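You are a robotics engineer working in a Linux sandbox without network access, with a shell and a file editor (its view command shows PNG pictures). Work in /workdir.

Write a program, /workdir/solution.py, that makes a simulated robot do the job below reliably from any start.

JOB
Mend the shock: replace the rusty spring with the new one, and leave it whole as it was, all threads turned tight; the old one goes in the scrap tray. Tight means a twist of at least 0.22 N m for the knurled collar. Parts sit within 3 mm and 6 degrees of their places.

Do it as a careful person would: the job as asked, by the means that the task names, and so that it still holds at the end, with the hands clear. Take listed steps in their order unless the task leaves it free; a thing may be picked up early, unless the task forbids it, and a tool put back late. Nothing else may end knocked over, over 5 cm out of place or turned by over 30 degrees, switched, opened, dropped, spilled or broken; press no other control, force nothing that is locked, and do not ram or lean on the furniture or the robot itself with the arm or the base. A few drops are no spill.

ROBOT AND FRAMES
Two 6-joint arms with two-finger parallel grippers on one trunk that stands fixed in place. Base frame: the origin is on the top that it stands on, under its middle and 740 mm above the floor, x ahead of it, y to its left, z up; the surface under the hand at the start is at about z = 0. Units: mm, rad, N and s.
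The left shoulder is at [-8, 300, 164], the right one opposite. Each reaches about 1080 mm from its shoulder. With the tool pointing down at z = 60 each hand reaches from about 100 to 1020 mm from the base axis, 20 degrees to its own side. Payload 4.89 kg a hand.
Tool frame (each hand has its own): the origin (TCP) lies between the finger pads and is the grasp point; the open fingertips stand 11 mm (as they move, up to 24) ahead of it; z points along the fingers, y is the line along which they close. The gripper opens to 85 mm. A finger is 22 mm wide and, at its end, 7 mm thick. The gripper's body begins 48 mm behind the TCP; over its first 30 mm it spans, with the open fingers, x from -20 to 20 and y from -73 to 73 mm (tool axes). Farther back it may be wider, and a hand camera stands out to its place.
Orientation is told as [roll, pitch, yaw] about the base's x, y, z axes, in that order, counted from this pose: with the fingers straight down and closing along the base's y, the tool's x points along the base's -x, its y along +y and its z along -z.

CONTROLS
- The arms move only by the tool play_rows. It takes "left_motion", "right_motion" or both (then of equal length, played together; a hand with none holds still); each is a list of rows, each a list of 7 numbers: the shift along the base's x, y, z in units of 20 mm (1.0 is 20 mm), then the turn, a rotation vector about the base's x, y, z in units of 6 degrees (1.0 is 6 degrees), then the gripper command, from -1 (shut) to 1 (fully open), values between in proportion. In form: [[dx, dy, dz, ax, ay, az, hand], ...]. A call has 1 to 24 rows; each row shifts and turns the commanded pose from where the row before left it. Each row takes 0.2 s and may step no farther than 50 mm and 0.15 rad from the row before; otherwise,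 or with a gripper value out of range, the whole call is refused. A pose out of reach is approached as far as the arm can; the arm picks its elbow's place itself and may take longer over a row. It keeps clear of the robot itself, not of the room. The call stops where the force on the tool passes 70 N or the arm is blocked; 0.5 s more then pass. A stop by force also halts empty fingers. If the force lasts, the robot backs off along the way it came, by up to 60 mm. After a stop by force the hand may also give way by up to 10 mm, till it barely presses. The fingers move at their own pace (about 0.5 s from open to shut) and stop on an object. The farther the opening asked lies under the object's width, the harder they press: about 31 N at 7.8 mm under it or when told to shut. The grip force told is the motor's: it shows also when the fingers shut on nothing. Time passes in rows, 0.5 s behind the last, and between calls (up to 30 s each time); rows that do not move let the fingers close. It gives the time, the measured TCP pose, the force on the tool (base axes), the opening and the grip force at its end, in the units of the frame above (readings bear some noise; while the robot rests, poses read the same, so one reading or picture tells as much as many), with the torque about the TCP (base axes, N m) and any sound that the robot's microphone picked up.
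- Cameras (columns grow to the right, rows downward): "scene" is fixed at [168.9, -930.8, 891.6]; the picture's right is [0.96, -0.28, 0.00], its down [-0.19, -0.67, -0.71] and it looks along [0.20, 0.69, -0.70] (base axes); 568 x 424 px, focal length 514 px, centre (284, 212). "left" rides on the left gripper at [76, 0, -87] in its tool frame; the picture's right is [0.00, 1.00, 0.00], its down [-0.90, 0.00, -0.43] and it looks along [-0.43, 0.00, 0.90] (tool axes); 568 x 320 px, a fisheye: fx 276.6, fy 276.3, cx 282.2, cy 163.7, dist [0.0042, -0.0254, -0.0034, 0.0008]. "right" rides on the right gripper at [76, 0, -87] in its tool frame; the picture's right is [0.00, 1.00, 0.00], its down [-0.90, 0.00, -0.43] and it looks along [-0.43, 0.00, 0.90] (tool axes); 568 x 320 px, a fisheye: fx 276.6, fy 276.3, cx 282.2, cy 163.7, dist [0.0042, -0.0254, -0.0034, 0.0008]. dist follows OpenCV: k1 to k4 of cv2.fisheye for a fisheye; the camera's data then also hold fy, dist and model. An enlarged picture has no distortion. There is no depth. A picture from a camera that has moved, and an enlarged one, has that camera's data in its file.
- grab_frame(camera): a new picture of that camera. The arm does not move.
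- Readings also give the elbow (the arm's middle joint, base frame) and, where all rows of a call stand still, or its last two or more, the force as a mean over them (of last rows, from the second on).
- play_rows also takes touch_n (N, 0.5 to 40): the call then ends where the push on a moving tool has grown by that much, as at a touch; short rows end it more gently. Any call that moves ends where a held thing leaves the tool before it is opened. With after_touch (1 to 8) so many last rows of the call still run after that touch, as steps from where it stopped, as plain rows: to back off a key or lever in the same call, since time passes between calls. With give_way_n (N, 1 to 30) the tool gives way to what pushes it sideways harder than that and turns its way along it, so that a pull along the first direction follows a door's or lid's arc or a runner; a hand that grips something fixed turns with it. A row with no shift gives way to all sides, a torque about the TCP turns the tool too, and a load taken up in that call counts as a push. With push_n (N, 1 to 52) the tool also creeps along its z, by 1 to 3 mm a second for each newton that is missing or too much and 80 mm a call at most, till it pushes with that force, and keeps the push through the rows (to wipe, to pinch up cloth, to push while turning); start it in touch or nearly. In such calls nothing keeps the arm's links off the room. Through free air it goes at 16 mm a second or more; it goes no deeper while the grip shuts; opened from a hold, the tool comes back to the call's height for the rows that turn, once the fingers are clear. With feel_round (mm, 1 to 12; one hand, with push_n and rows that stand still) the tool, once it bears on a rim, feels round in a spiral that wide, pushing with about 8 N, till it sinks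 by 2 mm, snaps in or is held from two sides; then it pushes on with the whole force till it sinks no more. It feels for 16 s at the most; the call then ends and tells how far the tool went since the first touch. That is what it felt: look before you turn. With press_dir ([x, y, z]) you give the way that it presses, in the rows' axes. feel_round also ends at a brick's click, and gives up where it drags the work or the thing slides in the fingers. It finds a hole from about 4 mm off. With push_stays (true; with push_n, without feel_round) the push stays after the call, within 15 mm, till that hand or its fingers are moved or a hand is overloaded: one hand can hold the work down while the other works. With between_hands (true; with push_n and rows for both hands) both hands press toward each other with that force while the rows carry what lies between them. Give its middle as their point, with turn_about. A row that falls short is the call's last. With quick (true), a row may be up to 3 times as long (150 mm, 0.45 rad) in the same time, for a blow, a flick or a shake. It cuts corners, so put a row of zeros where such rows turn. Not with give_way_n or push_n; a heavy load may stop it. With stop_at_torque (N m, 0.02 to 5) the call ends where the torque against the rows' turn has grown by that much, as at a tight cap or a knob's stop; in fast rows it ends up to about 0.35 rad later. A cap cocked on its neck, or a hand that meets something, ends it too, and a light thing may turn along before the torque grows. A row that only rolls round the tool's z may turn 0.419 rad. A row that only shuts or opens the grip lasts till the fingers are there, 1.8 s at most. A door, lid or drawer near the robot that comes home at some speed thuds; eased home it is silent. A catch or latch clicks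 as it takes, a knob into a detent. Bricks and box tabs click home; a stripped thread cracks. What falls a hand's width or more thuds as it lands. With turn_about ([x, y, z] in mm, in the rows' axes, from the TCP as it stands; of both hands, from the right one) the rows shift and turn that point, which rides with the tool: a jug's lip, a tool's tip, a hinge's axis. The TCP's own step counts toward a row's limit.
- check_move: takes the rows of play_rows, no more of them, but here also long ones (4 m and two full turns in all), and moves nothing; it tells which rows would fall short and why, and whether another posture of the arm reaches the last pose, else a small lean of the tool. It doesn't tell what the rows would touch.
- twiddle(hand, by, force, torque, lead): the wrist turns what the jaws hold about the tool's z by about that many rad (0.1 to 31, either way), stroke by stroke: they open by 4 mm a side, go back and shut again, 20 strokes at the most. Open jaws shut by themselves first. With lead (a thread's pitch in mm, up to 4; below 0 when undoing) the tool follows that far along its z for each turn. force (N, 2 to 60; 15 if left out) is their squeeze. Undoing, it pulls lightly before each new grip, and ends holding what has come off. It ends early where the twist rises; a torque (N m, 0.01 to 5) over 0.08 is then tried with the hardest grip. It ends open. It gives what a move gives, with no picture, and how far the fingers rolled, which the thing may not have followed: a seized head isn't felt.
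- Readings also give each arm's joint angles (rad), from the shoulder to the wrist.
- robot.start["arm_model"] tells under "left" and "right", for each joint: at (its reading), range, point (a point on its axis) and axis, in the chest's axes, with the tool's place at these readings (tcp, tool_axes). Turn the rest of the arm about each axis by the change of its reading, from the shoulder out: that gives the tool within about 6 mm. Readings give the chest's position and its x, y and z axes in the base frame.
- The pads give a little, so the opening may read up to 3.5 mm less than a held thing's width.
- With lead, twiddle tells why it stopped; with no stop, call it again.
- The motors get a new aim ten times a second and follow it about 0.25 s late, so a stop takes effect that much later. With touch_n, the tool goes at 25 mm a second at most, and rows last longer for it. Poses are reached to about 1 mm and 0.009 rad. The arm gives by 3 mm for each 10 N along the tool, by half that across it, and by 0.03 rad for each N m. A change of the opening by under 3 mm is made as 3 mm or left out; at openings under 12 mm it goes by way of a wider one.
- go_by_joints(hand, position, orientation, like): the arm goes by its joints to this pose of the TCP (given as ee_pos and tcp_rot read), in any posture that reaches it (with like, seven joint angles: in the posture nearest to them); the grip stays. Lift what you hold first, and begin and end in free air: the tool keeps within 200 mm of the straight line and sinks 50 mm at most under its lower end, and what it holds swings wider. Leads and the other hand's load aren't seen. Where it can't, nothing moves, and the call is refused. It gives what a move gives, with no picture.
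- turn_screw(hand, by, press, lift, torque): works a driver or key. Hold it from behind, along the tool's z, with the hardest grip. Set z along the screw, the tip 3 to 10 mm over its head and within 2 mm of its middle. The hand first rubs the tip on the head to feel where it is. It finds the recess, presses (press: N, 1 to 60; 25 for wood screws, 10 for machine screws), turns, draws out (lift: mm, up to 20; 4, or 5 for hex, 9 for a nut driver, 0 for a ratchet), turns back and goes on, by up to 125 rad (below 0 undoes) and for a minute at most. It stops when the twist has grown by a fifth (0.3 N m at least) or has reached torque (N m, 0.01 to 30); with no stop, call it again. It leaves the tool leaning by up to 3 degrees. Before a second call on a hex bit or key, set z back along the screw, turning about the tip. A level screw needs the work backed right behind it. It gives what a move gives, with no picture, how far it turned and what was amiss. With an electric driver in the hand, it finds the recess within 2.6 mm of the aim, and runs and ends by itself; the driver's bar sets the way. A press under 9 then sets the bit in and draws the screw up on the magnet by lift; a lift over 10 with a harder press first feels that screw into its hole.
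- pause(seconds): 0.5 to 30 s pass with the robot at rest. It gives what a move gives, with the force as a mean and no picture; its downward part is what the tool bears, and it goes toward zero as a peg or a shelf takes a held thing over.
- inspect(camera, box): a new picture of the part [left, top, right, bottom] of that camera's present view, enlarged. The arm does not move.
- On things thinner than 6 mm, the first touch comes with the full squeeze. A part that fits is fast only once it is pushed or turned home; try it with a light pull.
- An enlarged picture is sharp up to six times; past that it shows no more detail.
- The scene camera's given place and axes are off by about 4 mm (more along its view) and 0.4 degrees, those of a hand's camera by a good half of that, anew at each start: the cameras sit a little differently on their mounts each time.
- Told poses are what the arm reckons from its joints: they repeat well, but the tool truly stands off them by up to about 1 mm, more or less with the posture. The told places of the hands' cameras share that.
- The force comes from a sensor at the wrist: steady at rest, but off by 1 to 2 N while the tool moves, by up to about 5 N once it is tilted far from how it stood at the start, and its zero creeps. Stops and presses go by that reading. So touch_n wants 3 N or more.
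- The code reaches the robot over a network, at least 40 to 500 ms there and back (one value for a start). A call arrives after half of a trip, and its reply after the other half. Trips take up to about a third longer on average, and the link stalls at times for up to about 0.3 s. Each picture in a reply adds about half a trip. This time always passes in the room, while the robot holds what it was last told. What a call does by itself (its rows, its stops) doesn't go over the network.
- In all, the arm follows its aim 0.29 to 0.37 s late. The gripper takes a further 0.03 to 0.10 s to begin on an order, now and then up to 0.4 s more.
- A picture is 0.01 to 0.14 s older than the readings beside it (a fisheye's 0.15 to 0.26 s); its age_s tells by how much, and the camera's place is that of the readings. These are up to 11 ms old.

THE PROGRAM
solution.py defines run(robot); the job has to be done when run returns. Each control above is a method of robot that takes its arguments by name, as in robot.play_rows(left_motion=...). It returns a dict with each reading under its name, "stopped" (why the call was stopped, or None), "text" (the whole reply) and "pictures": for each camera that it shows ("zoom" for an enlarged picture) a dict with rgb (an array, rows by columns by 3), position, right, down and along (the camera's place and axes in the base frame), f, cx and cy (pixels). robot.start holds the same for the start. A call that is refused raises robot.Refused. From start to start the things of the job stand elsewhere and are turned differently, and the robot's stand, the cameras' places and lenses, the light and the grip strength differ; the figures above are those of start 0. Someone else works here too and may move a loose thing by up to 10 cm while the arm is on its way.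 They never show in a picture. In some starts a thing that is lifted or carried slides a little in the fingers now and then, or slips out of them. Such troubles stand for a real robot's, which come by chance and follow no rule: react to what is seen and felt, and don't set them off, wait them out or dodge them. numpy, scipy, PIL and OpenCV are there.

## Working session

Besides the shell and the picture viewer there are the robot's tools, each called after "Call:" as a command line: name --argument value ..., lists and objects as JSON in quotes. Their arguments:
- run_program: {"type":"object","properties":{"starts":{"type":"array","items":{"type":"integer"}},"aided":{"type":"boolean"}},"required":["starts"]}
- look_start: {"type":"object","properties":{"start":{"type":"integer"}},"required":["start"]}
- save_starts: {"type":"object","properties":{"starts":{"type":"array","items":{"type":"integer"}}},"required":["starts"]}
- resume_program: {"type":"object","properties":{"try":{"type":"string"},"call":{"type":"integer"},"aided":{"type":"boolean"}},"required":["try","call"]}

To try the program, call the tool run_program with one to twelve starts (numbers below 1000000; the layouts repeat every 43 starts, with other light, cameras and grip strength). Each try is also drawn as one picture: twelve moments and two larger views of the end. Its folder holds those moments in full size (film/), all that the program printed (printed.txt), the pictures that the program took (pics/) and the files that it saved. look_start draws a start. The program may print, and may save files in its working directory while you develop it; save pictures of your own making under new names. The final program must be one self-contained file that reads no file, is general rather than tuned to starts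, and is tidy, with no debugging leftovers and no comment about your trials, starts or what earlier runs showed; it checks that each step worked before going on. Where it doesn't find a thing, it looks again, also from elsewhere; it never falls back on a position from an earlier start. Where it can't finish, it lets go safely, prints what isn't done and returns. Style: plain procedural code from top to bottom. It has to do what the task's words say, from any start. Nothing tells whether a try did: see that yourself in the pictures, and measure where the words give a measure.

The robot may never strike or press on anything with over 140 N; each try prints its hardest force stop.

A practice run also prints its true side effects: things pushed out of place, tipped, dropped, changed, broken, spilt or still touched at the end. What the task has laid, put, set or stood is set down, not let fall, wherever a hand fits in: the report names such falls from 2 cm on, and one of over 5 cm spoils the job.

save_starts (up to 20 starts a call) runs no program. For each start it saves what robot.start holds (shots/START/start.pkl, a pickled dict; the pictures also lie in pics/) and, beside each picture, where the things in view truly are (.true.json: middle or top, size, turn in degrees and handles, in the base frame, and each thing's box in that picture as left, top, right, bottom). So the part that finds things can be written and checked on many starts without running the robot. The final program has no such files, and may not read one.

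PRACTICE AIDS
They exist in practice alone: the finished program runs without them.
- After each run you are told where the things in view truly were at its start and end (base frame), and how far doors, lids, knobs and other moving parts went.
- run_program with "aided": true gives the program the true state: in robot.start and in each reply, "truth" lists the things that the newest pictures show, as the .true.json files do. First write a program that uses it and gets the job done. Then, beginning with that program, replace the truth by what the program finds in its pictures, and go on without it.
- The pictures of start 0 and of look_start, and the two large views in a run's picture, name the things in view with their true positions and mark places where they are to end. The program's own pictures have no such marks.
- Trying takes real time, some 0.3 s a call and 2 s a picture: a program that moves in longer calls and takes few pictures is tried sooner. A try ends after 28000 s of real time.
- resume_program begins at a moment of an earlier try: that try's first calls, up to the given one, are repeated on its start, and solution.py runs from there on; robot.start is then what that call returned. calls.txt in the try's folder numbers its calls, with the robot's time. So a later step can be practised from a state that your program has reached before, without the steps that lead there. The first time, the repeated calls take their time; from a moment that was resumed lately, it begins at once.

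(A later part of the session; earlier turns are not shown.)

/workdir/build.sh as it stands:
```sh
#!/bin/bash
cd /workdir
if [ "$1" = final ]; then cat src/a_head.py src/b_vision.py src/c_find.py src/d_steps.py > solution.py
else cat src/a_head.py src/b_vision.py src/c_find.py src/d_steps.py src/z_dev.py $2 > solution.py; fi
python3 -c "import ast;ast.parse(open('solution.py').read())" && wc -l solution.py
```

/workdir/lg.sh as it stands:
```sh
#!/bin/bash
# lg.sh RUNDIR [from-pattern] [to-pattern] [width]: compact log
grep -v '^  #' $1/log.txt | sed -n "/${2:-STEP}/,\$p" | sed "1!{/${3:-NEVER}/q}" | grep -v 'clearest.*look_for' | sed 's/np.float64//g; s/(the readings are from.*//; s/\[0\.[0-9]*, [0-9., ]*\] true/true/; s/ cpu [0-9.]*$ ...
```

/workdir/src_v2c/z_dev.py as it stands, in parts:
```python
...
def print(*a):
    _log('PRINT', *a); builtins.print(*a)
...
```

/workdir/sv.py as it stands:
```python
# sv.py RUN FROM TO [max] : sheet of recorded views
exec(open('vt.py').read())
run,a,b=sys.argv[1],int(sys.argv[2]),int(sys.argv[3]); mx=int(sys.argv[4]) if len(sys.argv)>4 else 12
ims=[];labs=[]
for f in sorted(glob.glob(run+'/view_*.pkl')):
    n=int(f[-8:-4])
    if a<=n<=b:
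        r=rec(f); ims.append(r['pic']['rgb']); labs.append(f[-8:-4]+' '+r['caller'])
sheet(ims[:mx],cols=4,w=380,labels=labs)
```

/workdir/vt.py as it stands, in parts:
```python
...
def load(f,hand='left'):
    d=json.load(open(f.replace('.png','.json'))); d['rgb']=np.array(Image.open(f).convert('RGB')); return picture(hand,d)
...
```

```bash
cd /workdir && ./lg.sh runs/030_start17 STEP NEVER 150 | head -30; python3 mkresume.py runs/029_start20 598 'see that the rusty spring is still in the tray' 'see that the rusty spring is still in the tray' "state['fallen'].add('rusty spring')" && ./build.sh dev src/x_resume.py
```

```text
STEP fit the new spring call 0 t 483.9
* fit new spring [596.1,-58.6,25.7] ax [-0.992,0.128,0.005] ph 82 0.78 true [([597,-60,24],-97,90)]
* fit new spring [596.9,-58.8,25.3] ax [0.992,-0.127,-0.002] ph -97 0.70 true [([597,-60,24],-97,90)]
* clearest new spring left [596.9,-58.8,37.3] yaw -7 pitch 0.00 crowd 611 from take_from_bench
* precheck [0.3,-0.7,0] [0.81]
* check_hold new spring inhand [-0.9,-0,13.1] ax [-1,0.001,0.001] ph -90 world [597.8,-59.7,81] [0.81] true [([597,-60,81],-97,90)]
* clearest new spring left [271.1,188.2,37.5] yaw -15 pitch -0.00 crowd 0 from set_down
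* check_hold new spring inhand [-0.6,0,13.3] ax [-1,0.001,0.002] ph -89 world [271,187,62.3] [0.81] true [([270,187,62],-105,90)]
* clearest new spring left [271.3,188.2,37.7] yaw -15 pitch -0.00 crowd 0 from set_down
* fit new spring [269.7,187.7,25] ax [-0.968,0.25,-0.006] ph 75 0.92 true [([271,187,24],-105,90)]
* clearest new spring left [295.2,181.1,35.3] yaw -14 pitch 0.55 crowd 0 from take_from_bench
* precheck [0.3,-0.5,0] [0.95]
* check_hold new spring inhand [16.9,-0,22.2] ax [0.846,-0.002,0.533] ph 94 world [269,186.7,81.7] [0.96] true [([270,186,81],-105,91)]
* clearest new spring left [290.2,-192,73.7] yaw 0 pitch -1.01 crowd 0 from set_down
* check_hold new spring inhand [16.9,-0,21.5] ax [0.843,-0.002,0.538] ph 94 world [298.2,-192,86.3] [0.94] true [([300,-192,86],-100,180)]
* clearest new spring left [290.9,-192,73.3] yaw 0 pitch -1.00 crowd 0 from set_down
* fit new spring [300.5,-192.5,48.2] ax [0,0,1] ph -100 0.87 true [([301,-193,48],-100,180)]
* clearest new spring left [300.5,-192.5,106.2] yaw -15 pitch 0.00 crowd 0 from take_from_bench
* precheck [-0.4,0.1,0] [0.89]
* check_hold new spring inhand [-2,-0,58.3] ax [0.003,0.004,-1] ph -95 world [346.2,-49.7,264.1] [0.93] true [([347,-50,263],90,180)]
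* look_on_shock new spring [348.7,-50.3,104.8] ax [0,0,1] ph 89 true [([350,-50,104],90,180)]
PRINT The shock is mended and the rusty spring is in the scrap tray.
STEP take the hands clear call 90 t 646.4
1025408
1820 solution.py
```

Call:
resume_program --try "029_start20" --call 598 --aided true

```text
start 20: the program ran to its end; ended at 1285 s after 117 calls; force stops 0; side effects: shock rusty was dropped, not set down; picture: runs/031_start20/film.png
truly, at the start (base frame, mm): new spring middle [429.0, -183.0, 48.0], turned 162.0 degrees; nylon washer middle [350.0, -50.0, 155.0], turned -90.0 degrees; knurled collar middle [350.0, -50.0, 166.0], turned -90.0 degrees; eye bush middle [350.0, -39.0, 195.0], turned 90.0 degrees; eye bush middle [350.0, -61.0, 195.0], turned 90.0 degrees; rusty spring middle [350.0, -50.0, 104.0], turned -90.0 degrees; shock scrap top [430.0, 230.0, 4.0], turned -90.0 degrees; leaflet middle [648.0, -205.0, 133.0], turned -74.0 degrees; scrap tray middle [430.0, 230.0, 18.0], turned -90.0 degrees
truly, at the end (base frame, mm): new spring middle [350.0, -51.0, 104.0], turned 93.0 degrees; nylon washer middle [350.0, -50.0, 155.0], turned -53.0 degrees; knurled collar middle [350.0, -50.0, 166.0], turned -157.0 degrees; eye bush middle [350.0, -39.0, 195.0], turned 0.0 degrees; eye bush middle [350.0, -61.0, 195.0], turned 0.0 degrees; rusty spring middle [425.0, 232.0, 52.0], turned -29.0 degrees; shock scrap top [423.0, 234.0, 4.0], turned -92.0 degrees
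Trying to see that the rusty spring is still in the tray: the rusty spring slipped out of the fingers.
The shock is mended and the rusty spring is in the scrap tray.
```

```bash
cd /workdir && ./lg.sh runs/031_start20 STEP NEVER 170 | grep -v -E '^ |^$|LOW MOVE'; grep -n -B12 'slipped' runs/031_start20/log.txt | cut -c1-220; tail -32 runs/031_start20/log.txt | cut -c1-200
```

```text
STEP see that the rusty spring is still in the tray call 0 t 1094.6
* fit rusty spring [389.5,243.4,29.9] ax [-0.005,-1,0.003] ph 179 0.82 true [([390,243,28],180,90)]
* tray_in [428,230,0] true [([426,231,18],-90,0)]
* clearest rusty spring left [380.5,243.4,78.7] yaw 0 pitch 0.00 crowd 1 from roll_along
* fit rusty spring [410.9,243.3,29.5] ax [0.004,1,-0.004] ph 0 0.87 true [([412,243,28],180,90)]
* fit rusty spring [410.9,242.7,29.7] ax [0.004,1,0.001] ph 0 0.89 true [([412,243,28],180,90)]
* tray_in [428,230,0] true [([426,231,18],-90,0)]
* clearest rusty spring left [410.8,216.5,39.9] yaw -90 pitch 0.55 crowd 11 from take_from_bench
* precheck [0.6,0,0] [0.91]
* check_hold rusty spring inhand [16.4,-0,24.5] ax [0.851,0.003,0.526] ph 147 world [411.4,243.4,84.7] [0.93] true [([411,243,84],180,90)]
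* clearest rusty spring left [197.9,-77.4,74.3] yaw -59 pitch -1.02 crowd 0 from set_down
PRINT Trying to see that the rusty spring is still in the tray: the rusty spring slipped out of the fingers.
* colour_guesses rusty spring [[404,296,0],[396,356,0],[392,236,0]]
* fit rusty spring [400.1,319.2,28.7] ax [0.197,-0.978,0.067] ph 176 0.83 true [([400,319,27],-3,86)]
* fit rusty spring [399.6,319.5,28.5] ax [0.197,-0.978,0.067] ph 173 0.90 true [([400,319,27],-3,86)]
* tray_in [424.9,234.2,0] true [([424,234,18],-92,0)]
* clearest rusty spring left [393.6,349.3,33.2] yaw -258 pitch 1.05 crowd 15 from take_from_bench
* precheck [-0.3,0.3,0] [0.87]
* check_hold rusty spring inhand [9.7,0,30.4] ax [0.554,-0.001,0.832] ph 13 world [398.3,317.9,83.6] [0.91] true [([399,317,83],-3,86)]
* clearest rusty spring left [295.6,-184.4,78.2] yaw -59 pitch -0.59 crowd 0 from set_down
* check_hold rusty spring inhand [9.4,-0,31.3] ax [0.521,-0.001,0.854] ph 13 world [297.9,-193.6,84.8] [0.88] true [([298,-194,84],-75,178)]
* clearest rusty spring left [295.9,-184.9,79.1] yaw -59 pitch -0.55 crowd 0 from set_down
* fit rusty spring [297.8,-194.4,48.8] ax [0,0,1] ph -76 0.72 true [([298,-194,48],-75,180)]
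* clearest rusty spring left [297.8,-194.4,106.8] yaw -59 pitch 0.00 crowd 0 from take_from_bench
* precheck [-0.2,0.1,0] [0.76]
* tray_in [424.8,232.9,0] true [([423,234,18],-92,0)]
* check_hold rusty spring inhand [0.2,-0,58.9] ax [0.001,0.004,-1] ph -163 world [423.8,234.2,285.7] [0.86] true [([424,234,285],-23,180)]
* clearest rusty spring left [425,232.8,110.4] yaw -15 pitch 0.00 crowd 0 from set_down
* check_hold rusty spring inhand [0.2,-0,58.7] ax [-0.002,0.004,-1] ph -163 world [423.8,232,89.2] [0.86] true [([424,232,89],-29,180)]
* clearest rusty spring left [424.9,232.9,110.2] yaw -15 pitch -0.00 crowd 0 from set_down
* fit rusty spring [424.4,232.5,52.7] ax [0,0,1] ph -28 0.75 true [([425,232,52],-29,180)]
* tray_in [424,232,0] true [([423,234,18],-92,0)]
PRINT The shock is mended and the rusty spring is in the scrap tray.
STEP take the hands clear call 116 t 1283.2
52-  #31 1144.7 l [411.6, 216.1, 95.7] [0.007, 0.552, -1.569] F [2.8, 0.3, 2.5] Tz 0.23 w 67.9 0.0 
53-  #32 1145.7 l [411.6, 216.0, 89.3] [0.007, 0.552, -1.569] F [2.9, 0.4, 2.0] Tz 0.28 w 67.9 0.0 
54-  #33 1146.7 l [411.2, 216.7, 63.8] [0.005, 0.552, -1.569] F [2.8, 0.1, 2.6] Tz 0.24 w 67.9 0.1 
55-  #34 1150.0 l [411.3, 216.8, 40.2] [0.005, 0.552, -1.569] F [2.8, 0.2, 2.5] Tz 0.23 w 67.9 0.1 
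56-  #35 1151.0 l [411.3, 216.8, 40.3] [0.007, 0.551, -1.569] F [2.7, 0.4, 2.7] Tz 0.22 w 67.9 0.0 
57-  #36 1153.0 l [411.4, 216.6, 40.6] [0.005, 0.55, -1.569] F [2.7, 0.6, 5.9] Tz 0.28 w 47.5 34.2 
58-  #37 1154.4 l [411.7, 216.2, 51.7] [0.005, 0.548, -1.569] F [3.1, 0.2, -0.6] Tz 0.24 w 47.5 33.6 
59-  #38 1156.0 l [411.3, 216.6, 97.0] [0.002, 0.552, -1.573] F [2.8, 0.6, -1.4] Tz 0.26 w 47.5 33.5 
60-  #39 inspect left
61-* check_hold rusty spring inhand [16.4, -0.0, 24.5] ax [0.851, 0.003, 0.526] ph 147 world [411.4, 243.4, 84.7] [0.93] true [([411.0, 243.0, 84.0], 180.0, 90)] cpu 0.1
62-* clearest rusty spring left [197.9, -77.4, 74.3] yaw -59 pitch -1.02 crowd 0 from set_down cpu 0.1
63-  #40 1159.2 l [411.0, 217.0, 315.9] [0.004, 0.552, -1.571] F [3.5, 0.6, 1.9] Tz 0.31 w 0.0 26.7 heard: thud | stopped in row 7 (left hand): the held thing left the tool; the commanded pose is now the measured one
64:PRINT Trying to see that the rusty spring is still in the tray: the rusty spring slipped out of the fingers.
  #96 1254.2 l [296.3, -194.2, 163.7] [0.005, 0.0, -1.045] F [0.8, 0.0, -1.5] Tz 0.0 w 48.7 33.7 
  #97 1256.0 l [296.6, -194.2, 344.5] [0.005, 0.0, -1.045] F [0.6, -0.5, -1.3] Tz 0.0 w 48.7 34.1 
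  #98 1259.3 l [423.9, 234.2, 344.6] [0.0, -0.001, -0.136] F [0.8, -1.0, -1.3] Tz 0.0 w 48.7 34.4 
  #99 grab_frame left
* tray_in [424.8, 232.9, 0.0] true [([423.0, 234.0, 18.0], -92.0, 0)] cpu 0.0
  #100 inspect left
* check_hold rusty spring inhand [0.2, -0.0, 58.9] ax [0.001, 0.004, -1.0] ph -163 world [423.8, 234.2, 285.7] [0.86] true [([424.0, 234.0, 285.0], -23.0, 180)] cpu 0.1
* clearest rusty spring left [425.0, 232.8, 110.4] yaw -15 pitch 0.00 crowd 0 from set_down cpu 0.0
  #101 1261.1 l [424.0, 232.5, 345.1] [0.0, -0.002, -0.259] F [0.9, -0.3, -1.0] Tz 0.0 w 48.7 33.6 
  #102 1263.5 l [423.9, 232.0, 147.9] [0.0, -0.002, -0.257] F [0.9, -0.1, -0.4] Tz 0.02 w 48.7 33.1 
  #103 inspect left
* check_hold rusty spring inhand [0.2, -0.0, 58.7] ax [-0.002, 0.004, -1.0] ph -163 world [423.8, 232.0, 89.2] [0.86] true [([424.0, 232.0, 89.0], -29.0, 180)] cpu 0.1
* clearest rusty spring left [424.9, 232.9, 110.2] yaw -15 pitch -0.00 crowd 0 from set_down cpu 0.0
  #104 1265.0 l [423.9, 232.0, 148.3] [0.0, -0.002, -0.257] F [0.8, 0.0, -0.5] Tz 0.02 w 48.7 33.8 
  #105 1266.0 l [423.8, 232.0, 147.5] [0.0, -0.002, -0.257] F [1.2, -0.2, -1.1] Tz 0.02 w 48.7 33.7 
  #106 1269.4 l [424.6, 232.3, 115.5] [0.0, -0.002, -0.257] F [0.8, -0.2, -0.8] Tz 0.04 w 48.7 34.0 
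  #107 1271.5 l [424.2, 232.7, 111.5] [0.0, -0.002, -0.257] F [0.6, -0.3, -0.8] Tz 0.04 w 48.7 33.8 stopped in row 6 (left hand): TOUCH
  #108 1272.7 l [424.3, 232.6, 111.5] [0.0, -0.002, -0.257] F [1.0, -0.4, 1.5] Tz 0.02 w 67.9 0.1 
  #109 1274.1 l [423.9, 232.8, 156.8] [0.0, -0.004, -0.257] F [0.6, -0.3, 0.8] Tz 0.0 w 68.4 0.0 
* clearest rusty spring left [424.1, 232.7, 165.0] yaw 0 pitch 0.00 crowd 0 from look_for cpu 0.1
  #110 1275.6 l [423.6, 232.5, 254.7] [0.0, -0.004, -0.265] F [0.9, -0.4, 1.0] Tz 0.01 w 85.2 0.0 
  #111 1276.8 l [423.0, 231.9, 254.6] [0.0, -0.002, 0.0] F [0.8, -0.5, 1.3] Tz -0.01 w 85.2 0.1 
  #112 1278.5 l [422.6, 232.4, 164.3] [0.0, 0.0, -0.002] F [1.1, -0.4, 1.8] Tz 0.04 w 85.2 0.0 
  #113 inspect left
* fit_resting look_for rusty spring [424.4, 232.5, 52.7] ax [0.0, 0.0, 1.0] ph -28 0.75 [0.53, 0.61, 0.72, 0.73, 0.75, 0.5, 0.62, 0.62] true [([425.0, 232.0, 52.0], -29.0, 180)] cpu 1.3
  #114 1282.0 l [422.4, 232.3, 344.6] [0.0, -0.003, -0.002] F [1.2, -0.9, 1.0] Tz 0.01 w 85.2 0.0 
  #115 1283.2 l [423.6, 232.2, 344.9] [0.0, -0.002, -0.145] F [0.8, -0.5, 1.5] Tz 0.01 w 85.2 0.0 
  #116 grab_frame left
* tray_in [424.0, 232.0, 0.0] true [([423.0, 234.0, 18.0], -92.0, 0)] cpu 0.0
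PRINT The shock is mended and the rusty spring is in the scrap tray.
STEP take the hands clear call 116 t 1283.2
  #117 1285.2 l [329.0, 299.4, 450.0] [-0.002, 0.293, -0.002] F [0.8, 0.0, 1.6] Tz 0.0 w 85.2 0.0 
```

```bash
cd /workdir && cat runs/031_start20/printed.txt; tail -3 runs/031_start20/calls.txt; grep -l -i 'set down\|side effect' runs/*/*.txt | head; for r in 029_start16 029_start18 029_start17 028_start26; do echo "== $r"; ./lg.sh runs/$r 'STEP put the rusty' NEVER 130 | grep -E 'rusty' | grep -v -E 'precheck|colour_g' | head -24; done
```

```text
Trying to see that the rusty spring is still in the tray: the rusty spring slipped out of the fingers.
The shock is mended and the rusty spring is in the scrap tray.
713 1283.2 s play_rows
714 1283.4 s grab_frame
715 1285.2 s play_rows
== 029_start16
STEP put the rusty spring in the scrap tray call 144 t 296.4
!!! FORCED DROP rusty spring [411.4,57.7,345.2]
PRINT Trying to put the rusty spring in the scrap tray: the rusty spring slipped out of the fingers.
* fit rusty spring [402.3,125.1,29.5] ax [0.099,-0.995,0.001] ph -174 0.79 true [([403,126,28],-174,90)]
* fit rusty spring [402.3,124.9,29.2] ax [0.096,-0.995,0.002] ph -175 0.88 true [([403,126,28],-174,90)]
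STEP see that the rusty spring is still in the tray call 449 t 878.7
* fit rusty spring [402.6,124.9,29.3] ax [-0.097,0.995,-0.001] ph 5 0.84 true [([403,126,28],-174,90)]
* clearest rusty spring left [393.6,124,78.1] yaw 5 pitch 0.00 crowd 1 from roll_clear
* fit rusty spring [402.3,124.9,29.3] ax [0.096,-0.995,0.002] ph -174 0.83 true [([403,126,28],-174,90)]
* clearest rusty spring left [393.4,124,78.1] yaw 5 pitch 0.00 crowd 1 from roll_clear
* fit rusty spring [402.5,124.9,29.3] ax [0.096,-0.995,0.002] ph -174 0.84 true [([403,126,28],-174,90)]
* clearest rusty spring left [393.5,124,78.1] yaw 5 pitch 0.00 crowd 1 from roll_clear
* fit rusty spring [402.2,124.7,29.2] ax [0.096,-0.995,0.001] ph -174 0.84 true [([403,126,28],-174,90)]
* clearest rusty spring left [393.2,123.9,78] yaw 5 pitch 0.00 crowd 1 from roll_clear
* fit rusty spring [402.6,124.9,29.5] ax [0.098,-0.995,0.001] ph -174 0.82 true [([403,126,28],-174,90)]
* clearest rusty spring left [393.7,124,78.3] yaw 5 pitch 0.00 crowd 1 from roll_clear
* fit rusty spring [402.4,124.9,29.2] ax [0.097,-0.995,0.002] ph -174 0.84 true [([403,126,28],-174,90)]
* clearest rusty spring left [393.4,124,78] yaw 5 pitch 0.00 crowd 1 from roll_clear
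* fit rusty spring [414.9,126.3,29.2] ax [-0.096,0.995,-0.003] ph -173 0.83 true [([416,127,28],6,90)]
* fit rusty spring [415,126.2,29.2] ax [-0.097,0.995,-0.002] ph -173 0.87 true [([416,127,28],6,90)]
* clearest rusty spring left [417.5,100,39.5] yaw -84 pitch 0.55 crowd 11 from take_from_bench
* check_hold rusty spring inhand [16.8,0,23.5] ax [0.853,-0,0.522] ph -158 world [415.3,126.2,84.8] [0.91] true [([415,128,84],5,9
* clearest rusty spring left [292.1,-0.1,74.1] yaw -45 pitch -1.02 crowd 0 from set_down
* check_hold rusty spring inhand [17.7,-0,24.5] ax [0.853,-0,0.522] ph -158 world [300.6,-7.3,83.4] [0.93] true [([301,-8,83],120,
== 029_start18
STEP put the rusty spring in the scrap tray call 143 t 247.7
!!! FORCED DROP rusty spring [408.2,207,345.5]
PRINT Trying to put the rusty spring in the scrap tray: the rusty spring slipped out of the fingers.
* fit rusty spring [410.4,339.6,29.4] ax [0.571,0.821,0.002] ph -34 0.84 true [([411,340,28],146,90)]
* fit rusty spring [410.6,338.6,29.4] ax [0.571,0.821,-0] ph -34 0.88 true [([411,340,28],146,90)]
STEP see that the rusty spring is still in the tray call 464 t 737.1
* fit rusty spring [410.3,339.5,28.8] ax [0.571,0.821,0] ph -34 0.86 true [([411,340,28],146,90)]
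* clearest rusty spring left [426.7,363,37.2] yaw 55 pitch 0.80 crowd 8 from take_from_bench
* check_hold rusty spring inhand [13,0,26.6] ax [-0.701,-0,-0.713] ph -152 world [410.6,339,84.4] [0.93] true [([411,339,84],146,9
* clearest rusty spring left [193.4,-13.4,75.6] yaw -45 pitch -0.78 crowd 0 from set_down
* check_hold rusty spring inhand [13.1,-0,26] ax [-0.7,-0,-0.714] ph -152 world [200.2,-20.6,85.8] [0.94] true [([200,-20,86],120,
* clearest rusty spring left [193.7,-13.7,75.2] yaw -45 pitch -0.78 crowd 0 from set_down
* fit rusty spring [200.3,-22.7,48.2] ax [0,0,1] ph -59 0.66 true [([201,-22,48],120,0)]
* fit rusty spring [200.1,-22.8,48.8] ax [0,0,1] ph -59 0.71 true [([201,-22,48],120,0)]
* clearest rusty spring left [200.1,-22.8,106.8] yaw -59 pitch 0.00 crowd 0 from take_from_bench
* check_hold rusty spring inhand [1.5,-0,59.7] ax [-0.009,-0.004,-1] ph 179 world [422.1,324.6,284.8] [0.8] true [([423,324,285],-
* clearest rusty spring left [425,326.8,111.3] yaw 0 pitch -0.01 crowd 0 from set_down
* check_hold rusty spring inhand [0.8,-0,59.2] ax [-0.011,-0.004,-1] ph 179 world [424.4,326.8,89.3] [0.83] true [([424,327,89],18
* clearest rusty spring left [424.2,326.8,110.7] yaw 0 pitch -0.01 crowd 0 from set_down
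* fit rusty spring [423,326.4,52.5] ax [0,0,1] ph 0 0.70 true [([424,327,52],180,0)]
PRINT The shock is mended and the rusty spring is in the scrap tray.
== 029_start17
STEP put the rusty spring in the scrap tray call 141 t 268.9
!!! FORCED DROP rusty spring [408.9,161.4,345.1]
PRINT Trying to put the rusty spring in the scrap tray: the rusty spring slipped out of the fingers.
* fit rusty spring [552.1,285.1,25.1] ax [-0.738,-0.675,-0.002] ph -47 0.87 true [([553,285,24],132,90)]
* fit rusty spring [552.2,285,25.4] ax [-0.738,-0.675,-0.003] ph -46 0.89 true [([553,285,24],132,90)]
* clearest rusty spring left [571.6,302.7,35.7] yaw 42 pitch 0.55 crowd 6 from take_from_bench
* check_hold rusty spring inhand [17,0,23.5] ax [0.852,0.001,0.524] ph -156 world [551.7,285,81.2] [0.94] true [([552,285,81],133,
* clearest rusty spring left [288.9,-192,74.3] yaw 0 pitch -1.02 crowd 0 from set_down
* check_hold rusty spring inhand [17.5,0,22.9] ax [0.852,0.001,0.523] ph -156 world [297.6,-191.6,84.2] [0.93] true [([299,-192,85
* clearest rusty spring left [289.7,-192,74.4] yaw 0 pitch -1.02 crowd 0 from set_down
* fit rusty spring [299.6,-191.1,48.8] ax [0,0,1] ph 165 0.73 true [([301,-192,48],165,180)]
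* clearest rusty spring left [299.6,-191.1,106.8] yaw -59 pitch 0.00 crowd 0 from take_from_bench
* check_hold rusty spring inhand [0.2,0,59.3] ax [0.012,-0.002,-1] ph -44 world [421.1,228.2,285] [0.85] true [([422,228,285],-144
* clearest rusty spring left [421.7,227.2,110.8] yaw -15 pitch 0.01 crowd 0 from set_down
* check_hold rusty spring inhand [0.6,0,59.5] ax [-0.002,-0.002,-1] ph -44 world [420.4,227.3,89.6] [0.87] true [([422,227,89],-15
* clearest rusty spring left [421.4,227.3,111] yaw -15 pitch -0.00 crowd 0 from set_down
* fit rusty spring [421.6,228.4,52.6] ax [0,0,1] ph -151 0.75 true [([423,228,52],-151,180)]
== 028_start26grep: runs/028_start26/log.txt: No such file or directory
```

```bash
cd /workdir && ls runs/031_start20/view_* | tail -2; cp runs/029_start20/maps.pkl runs/031_start20/; python3 mkresume.py runs/031_start20 113 'see that the rusty spring is still in the tray' 'see that the rusty spring is still in the tray' "state['fallen'].add('rusty spring')" && ./build.sh dev src/x_resume.py; sed -n '709,712p' runs/031_start20/calls.txt
```

```text
runs/031_start20/view_0103.pkl
runs/031_start20/view_0113.pkl
1027104
1820 solution.py
709 1276.8 s play_rows
710 1278.5 s play_rows
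711 1278.7 s inspect
712 1282.0 s play_rows
```

Call:
resume_program --try "031_start20" --call 711 --aided true

```text
start 20: the program ran to its end; ended at 2082 s after 310 calls; force stops 0; side effects: shock rusty was dropped, not set down; picture: runs/032_start20/film.png
truly, at the start (base frame, mm): new spring middle [429.0, -183.0, 48.0], turned 162.0 degrees; nylon washer middle [350.0, -50.0, 155.0], turned -90.0 degrees; knurled collar middle [350.0, -50.0, 166.0], turned -90.0 degrees; eye bush middle [350.0, -39.0, 195.0], turned 90.0 degrees; eye bush middle [350.0, -61.0, 195.0], turned 90.0 degrees; rusty spring middle [350.0, -50.0, 104.0], turned -90.0 degrees; shock scrap top [430.0, 230.0, 4.0], turned -90.0 degrees; leaflet middle [648.0, -205.0, 133.0], turned -74.0 degrees; scrap tray middle [430.0, 230.0, 18.0], turned -90.0 degrees
truly, at the end (base frame, mm): new spring middle [350.0, -51.0, 104.0], turned 93.0 degrees; nylon washer middle [350.0, -50.0, 155.0], turned -53.0 degrees; knurled collar middle [350.0, -50.0, 166.0], turned -157.0 degrees; eye bush middle [350.0, -39.0, 195.0], turned 0.0 degrees; eye bush middle [350.0, -61.0, 195.0], turned 0.0 degrees; rusty spring middle [428.0, 230.0, 52.0], turned 91.0 degrees; shock scrap top [426.0, 232.0, 4.0], turned -90.0 degrees
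Trying to see that the rusty spring is still in the tray: the fingers met something on their way down.
The shock is mended and the rusty spring is in the scrap tray.
```

```bash
cd /workdir && ./lg.sh runs/032_start20 STEP NEVER 150 | grep -v -E '^ |^$|LOW MOVE|tray_in|precheck' | head -70
```

```text
STEP see that the rusty spring is still in the tray call 0 t 1286.3
* fit rusty spring [424.1,232.7,40] ax [0,0,1] ph 0 0.00 true [([577,-341,24],18,90)]
* colour_guesses rusty spring [[580,-344,0],[556,-288,0],[604,-400,0],[748,336,0]]
* fit rusty spring [576.2,-340.4,26.8] ax [-0.301,0.953,-0.007] ph -162 0.83 true [([577,-341,24],18,90)]
* clearest rusty spring right [588.4,-336.5,74.5] yaw 17 pitch -0.30 crowd 25 from roll_along
* fit rusty spring [613.2,-398.2,26.9] ax [-0.308,0.951,-0.006] ph 18 0.84 true [([614,-399,24],-162,90)]
* fit rusty spring [613,-398.2,26.2] ax [0.308,-0.951,0.007] ph -161 0.89 true [([614,-399,24],-162,90)]
* clearest rusty spring right [619.9,-396,71.4] yaw 17 pitch -0.55 crowd 25 from roll_along
* fit rusty spring [612.9,-398.4,26.5] ax [0.284,-0.959,0.008] ph -163 0.86 true [([614,-399,24],-163,90)]
* clearest rusty spring right [619.8,-396.3,71.7] yaw 16 pitch -0.55 crowd 25 from roll_along
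* fit rusty spring [612.2,-398.2,26.5] ax [-0.263,0.965,-0.008] ph 15 0.86 true [([613,-399,24],-165,90)]
* clearest rusty spring right [619.2,-396.3,71.7] yaw 15 pitch -0.55 crowd 25 from roll_along
* fit rusty spring [611.9,-398.5,26.2] ax [0.262,-0.965,0.008] ph -164 0.85 true [([613,-399,24],-165,90)]
* clearest rusty spring right [618.9,-396.6,71.4] yaw 15 pitch -0.55 crowd 25 from roll_along
* fit rusty spring [616,-397.5,27.3] ax [0.262,-0.965,0.007] ph -164 0.83 true [([617,-398,25],-165,90)]
* clearest rusty spring right [623,-395.6,72.5] yaw 15 pitch -0.55 crowd 25 from roll_along
* fit rusty spring [598.4,-401.9,26] ax [-0.264,0.964,-0.007] ph 17 0.86 true [([599,-402,24],-165,90)]
* fit rusty spring [598.3,-402.3,26] ax [0.263,-0.965,0.006] ph -163 0.87 true [([599,-402,24],-165,90)]
* clearest rusty spring right [605.3,-400.4,71.2] yaw 15 pitch -0.55 crowd 25 from roll_along
* fit rusty spring [617.1,-396.6,27] ax [-0.265,0.964,-0.007] ph 15 0.84 true [([618,-397,24],-165,90)]
* fit rusty spring [617.5,-396.7,27.3] ax [-0.266,0.964,-0.007] ph 15 0.88 true [([618,-397,24],-165,90)]
* clearest rusty spring right [625.1,-424.3,35.8] yaw -74 pitch 0.80 crowd 524 from take_from_bench
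PRINT Trying to see that the rusty spring is still in the tray: the fingers met something on their way down.
* fit rusty spring [618,-396.6,27.1] ax [0.266,-0.964,0.007] ph -164 0.87 true [([619,-397,24],-164,90)]
* clearest rusty spring right [625,-394.7,72.3] yaw 15 pitch -0.55 crowd 25 from roll_along
* fit rusty spring [597.3,-402.1,26.7] ax [-0.266,0.964,-0.007] ph 17 0.89 true [([598,-403,24],-164,90)]
* fit rusty spring [597.1,-402.5,26.3] ax [-0.266,0.964,-0.008] ph 17 0.89 true [([598,-403,24],-164,90)]
* clearest rusty spring right [604.1,-400.6,71.5] yaw 15 pitch -0.55 crowd 25 from roll_along
* fit rusty spring [577.7,-407.3,26.9] ax [0.261,-0.965,0.006] ph 14 0.87 true [([578,-408,25],15,90)]
* fit rusty spring [577.4,-407.3,27] ax [-0.26,0.965,-0.007] ph -165 0.90 true [([578,-408,25],15,90)]
* clearest rusty spring right [584.8,-435,35.5] yaw -74 pitch 0.80 crowd 25 from take_from_bench
* check_hold rusty spring inhand [8.8,0,32.8] ax [0.691,-0.003,0.723] ph -45 world [577.3,-406.5,75.9] [0.92] true [([577,-408,81],14,90)]
* clearest rusty spring right [288.5,80.5,77.3] yaw 45 pitch -0.76 crowd 0 from set_down
* check_hold rusty spring inhand [10.2,0,32.7] ax [0.689,-0.003,0.725] ph -45 world [298.3,91.7,84.2] [0.9] true [([296,88,86],77,179)]
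* clearest rusty spring right [289.3,81.3,78.2] yaw 45 pitch -0.76 crowd 0 from set_down
* fit rusty spring [296.1,89.8,48.3] ax [0,0,1] ph 81 0.71 true [([296,90,48],77,180)]
* clearest rusty spring left [296.1,89.8,106.3] yaw -30 pitch 0.00 crowd 0 from take_from_bench
* check_hold rusty spring inhand [0.8,-0,58.8] ax [0.001,0.002,-1] ph 68 world [424.6,233.1,285.4] [0.77] true [([425,232,285],98,179)]
* clearest rusty spring left [428.8,231.8,110.3] yaw -15 pitch 0.00 crowd 0 from set_down
* check_hold rusty spring inhand [1.2,-0,58.4] ax [-0.007,0.002,-1] ph 68 world [427.7,232.4,89.5] [0.82] true [([428,231,89],91,179)]
* clearest rusty spring left [428.8,231.8,110] yaw -15 pitch -0.01 crowd 0 from set_down
* fit rusty spring [427.9,229.8,52.8] ax [0,0,1] ph 92 0.76 true [([428,230,52],91,180)]
PRINT The shock is mended and the rusty spring is in the scrap tray.
STEP take the hands clear call 309 t 2079.4
```

```bash
cd /workdir && grep -c 'rusty spring slipped' runs/*/printed.txt | grep -v ':0' | while IFS=: read f n; do d=$(dirname $f); echo "$d slips $n forced $(grep -c 'FORCED DROP rusty' $d/log.txt 2>/dev/null) | $(tail -1 $f | cut -c1-60)"; done
```

```text
runs/019_start4 slips 1 forced 0 | The shock is mended.
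runs/020_start0 slips 1 forced 0 | Not done: put the rusty spring in the scrap tray; fit the ne
runs/021_start26 slips 2 forced 0 | Not done: put the rusty spring in the scrap tray; fit the ne
runs/021_start8 slips 1 forced 0 | Not done: put the rusty spring in the scrap tray; fit the ne
runs/025_start7 slips 1 forced 0 | The shock is mended and the rusty spring is in the scrap tra
runs/026_start0 slips 1 forced 1 | The shock is mended and the rusty spring is in the scrap tra
runs/026_start11 slips 1 forced 1 | The shock is mended and the rusty spring is in the scrap tra
runs/026_start13 slips 1 forced 1 | The shock is mended and the rusty spring is in the scrap tra
runs/026_start15 slips 1 forced 1 | The shock is mended and the rusty spring is in the scrap tra
runs/026_start16 slips 1 forced 1 | The shock is mended and the rusty spring is in the scrap tra
runs/026_start17 slips 1 forced 1 | The shock is mended and the rusty spring is in the scrap tra
runs/026_start5 slips 1 forced 1 | The shock is mended and the rusty spring is in the scrap tra
runs/026_start9 slips 1 forced 1 | The shock is mended and the rusty spring is in the scrap tra
runs/027_start16 slips 1 forced 1 | The shock is mended and the rusty spring is in the scrap tra
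runs/027_start17 slips 1 forced 1 | The shock is mended and the rusty spring is in the scrap tra
runs/027_start18 slips 1 forced 1 | Not done: put the rusty spring in the scrap tray; fit the ne
runs/027_start19 slips 1 forced 1 | Not done: put the rusty spring in the scrap tray; fit the ne
runs/027_start20 slips 1 forced 1 | Not done: fit the new spring; fit the washer; screw the coll
runs/027_start22 slips 1 forced 1 | Not done: put the rusty spring in the scrap tray; fit the ne
runs/029_start16 slips 1 forced 1 | The shock is mended and the rusty spring is in the scrap tra
runs/029_start17 slips 1 forced 1 | Not done: fit the new spring; fit the washer; screw the coll
runs/029_start18 slips 1 forced 1 | The shock is mended and the rusty spring is in the scrap tra
runs/029_start19 slips 1 forced 1 | Not done: push in the first bush; push in the second bush; s
runs/029_start20 slips 1 forced 1 | Not done: see that the rusty spring is still in the tray.
runs/029_start22 slips 1 forced 1 | Not done: push in the first bush; push in the second bush; s
runs/031_start20 slips 1 forced 0 | The shock is mended and the rusty spring is in the scrap tra
```

View /workdir/runs/031_start20/film.png

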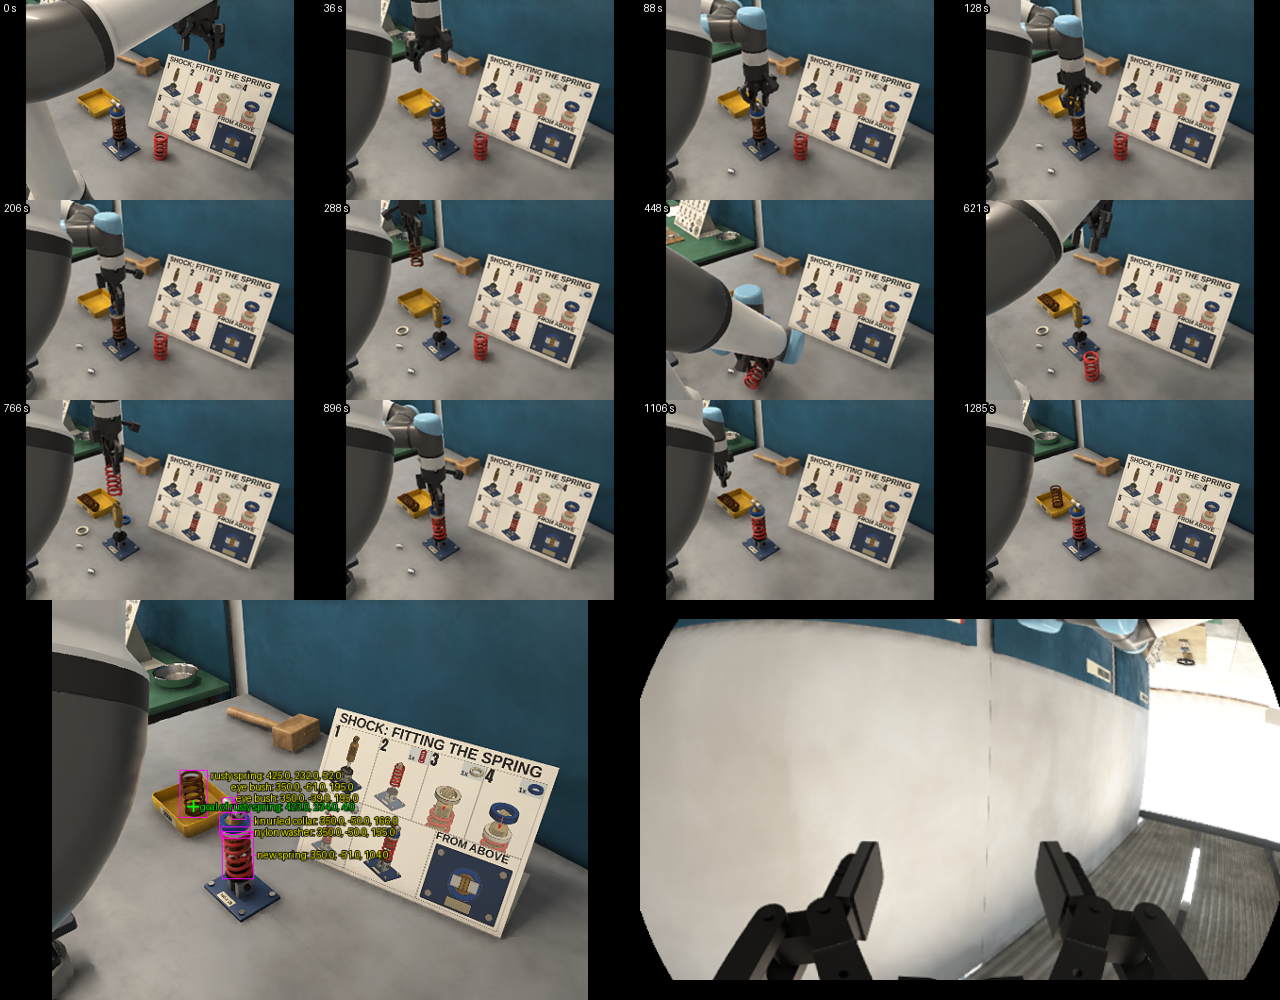

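```bash
cd /workdir && grep -v -E '^ +File|^    [a-z]|^$|LOW MOVE' runs/032_start20/log.txt | awk '/from roll_along/{n++; c=9} c>0 && n<=4 {print; c--}' | cut -c1-175
```

```text
* clearest rusty spring right [588.4, -336.5, 74.5] yaw 17 pitch -0.30 crowd 25 from roll_along cpu 0.0
  #16 1309.1 l [482.3, -288.4, 345.8] [-0.002, -0.503, -0.521] F [-0.1, 0.2, -0.8] Tz 0.01 w 85.2 0.0 
  #17 1312.3 l [329.2, 149.9, 450.8] [-0.002, 0.292, 0.003] F [0.9, -0.1, 2.0] Tz 0.0 w 85.2 0.0 
  #18 1316.9 l [220.3, 70.2, 960.8] [-0.002, -1.4, -0.782] F [-1.0, 3.1, -3.3] Tz -0.19 w 85.2 0.1 
  #19 1321.3 r [330.1, -149.2, 450.2] [0.0, 0.3, -0.005] F [-0.1, 0.8, 1.2] Tz 0.07 w 67.9 0.0 
  #20 1323.9 r [588.5, -336.4, 345.6] [0.005, -0.297, 0.305] F [0.4, 0.6, -0.7] Tz 0.0 w 0.0 25.4 
  #21 1329.5 r [588.7, -335.9, 227.6] [0.002, -0.298, 0.305] F [1.2, 0.8, 0.4] Tz 0.01 w 0.0 25.3 
  #22 1334.2 r [589.1, -335.8, 133.6] [0.003, -0.298, 0.305] F [0.8, 0.8, -0.5] Tz 0.01 w 0.0 25.4 
  #23 1335.2 r [588.7, -335.8, 99.7] [0.003, -0.298, 0.305] F [0.7, 0.1, -0.1] Tz 0.03 w 0.0 25.2 
* clearest rusty spring right [619.9, -396.0, 71.4] yaw 17 pitch -0.55 crowd 25 from roll_along cpu 0.0
  #40 1375.3 l [515.9, -342.8, 346.0] [0.0, -0.499, -0.52] F [0.3, -0.2, -0.3] Tz 0.01 w 85.2 0.1 
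  #41 1378.9 l [329.2, 148.9, 451.0] [-0.005, 0.297, -0.002] F [0.9, -0.1, 2.2] Tz 0.02 w 85.2 0.0 
  #42 1383.5 l [219.5, 69.4, 960.7] [0.014, -1.397, -0.794] F [-0.4, 3.2, -3.1] Tz -0.26 w 85.2 0.0 
  #43 1388.0 r [329.8, -149.8, 450.0] [0.005, 0.3, 0.003] F [-0.7, 0.5, 1.5] Tz 0.05 w 0.0 25.7 
  #44 1390.9 r [619.3, -395.9, 344.1] [0.003, -0.548, 0.311] F [0.1, 0.8, -0.3] Tz -0.06 w 0.0 25.3 
  #45 1396.5 r [620.1, -396.1, 224.5] [0.004, -0.552, 0.311] F [0.4, 0.6, -0.9] Tz -0.03 w 0.0 25.5 
  #46 1401.2 r [620.0, -396.2, 129.2] [0.004, -0.552, 0.311] F [-0.1, 1.1, 0.3] Tz -0.07 w 0.0 25.6 
  #47 1402.2 r [619.9, -395.8, 94.4] [0.004, -0.552, 0.311] F [1.3, 0.8, 0.4] Tz -0.02 w 0.0 25.5 
* clearest rusty spring right [619.8, -396.3, 71.7] yaw 16 pitch -0.55 crowd 25 from roll_along cpu 0.0
  #62 1439.0 l [514.4, -342.8, 346.3] [0.007, -0.494, -0.525] F [-0.3, 0.1, -0.4] Tz 0.02 w 85.2 0.0 
  #63 1442.6 l [329.2, 148.3, 451.2] [-0.002, 0.302, -0.005] F [0.6, -0.1, 2.0] Tz 0.02 w 85.2 0.1 
  #64 1447.0 l [220.3, 69.0, 961.2] [0.04, -1.395, -0.817] F [-1.1, 3.0, -3.2] Tz -0.18 w 85.2 0.0 
  #65 1451.4 r [329.1, -149.9, 449.4] [-0.002, 0.302, 0.002] F [0.0, 0.8, 0.8] Tz 0.08 w 0.0 25.3 
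  #66 1454.2 r [618.6, -395.6, 344.6] [-0.002, -0.545, 0.293] F [0.4, 1.2, -0.3] Tz -0.06 w 0.0 25.1 
  #67 1459.9 r [619.1, -395.5, 224.5] [-0.004, -0.548, 0.293] F [0.0, 1.4, -0.5] Tz -0.09 w 0.0 25.6 
  #68 1464.5 r [619.5, -395.7, 129.2] [-0.004, -0.548, 0.293] F [0.4, 1.0, 0.2] Tz -0.04 w 0.0 25.4 
  #69 1465.5 r [619.1, -395.8, 94.4] [-0.004, -0.548, 0.293] F [0.2, 1.2, -0.4] Tz -0.07 w 0.0 25.3 
* clearest rusty spring right [619.2, -396.3, 71.7] yaw 15 pitch -0.55 crowd 25 from roll_along cpu 0.0
  #83 1501.5 l [514.6, -343.0, 346.5] [0.005, -0.494, -0.525] F [0.3, 0.3, -1.0] Tz -0.02 w 85.2 0.2 
  #84 1505.1 l [328.8, 148.2, 451.5] [0.002, 0.302, -0.009] F [0.2, -0.1, 1.9] Tz 0.02 w 85.2 0.0 
  #85 1509.6 l [219.7, 69.2, 961.2] [0.068, -1.395, -0.847] F [-0.9, 2.9, -3.5] Tz -0.21 w 85.2 0.0 
  #86 1514.0 r [330.7, -149.6, 449.9] [0.0, 0.304, 0.0] F [0.4, 1.3, 1.8] Tz 0.1 w 0.0 25.0 
  #87 1516.8 r [619.4, -396.0, 345.0] [0.0, -0.546, 0.267] F [1.0, 1.2, -1.0] Tz -0.04 w 0.0 25.8 
  #88 1522.5 r [619.2, -395.7, 225.0] [-0.002, -0.55, 0.267] F [0.9, 0.4, 0.3] Tz 0.01 w 0.0 25.3 
  #89 1527.1 r [619.4, -395.7, 130.0] [-0.002, -0.55, 0.267] F [1.0, 1.2, -0.3] Tz -0.05 w 0.0 24.9 
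  #90 1528.1 r [619.2, -395.4, 95.0] [-0.001, -0.552, 0.267] F [0.2, 1.2, 0.2] Tz -0.06 w 0.0 25.1 
```

```bash
cd /workdir && python3 sv.py runs/032_start20 10 140 8; python3 - <<'E'
import pickle,glob
for f in sorted(glob.glob('/workdir/runs/032_start20/view_*'))[1:9]:
    r=pickle.load(open(f,'rb')); print(f[-8:-4],[(t['centre'],t['yaw']) for t in r['truth'] if t['name']=='leaflet'])
E
```

```text
0015 [([680.0, -199.0, 133.0], -75.0)]
0035 [([680.0, -199.0, 133.0], -75.0)]
0039 [([680.0, -199.0, 133.0], -75.0)]
0061 [([680.0, -199.0, 133.0], -75.0)]
0082 [([680.0, -199.0, 133.0], -75.0)]
0103 [([680.0, -199.0, 133.0], -75.0)]
0124 [([680.0, -198.0, 133.0], -75.0)]
0146 [([681.0, -198.0, 133.0], -75.0)]
```

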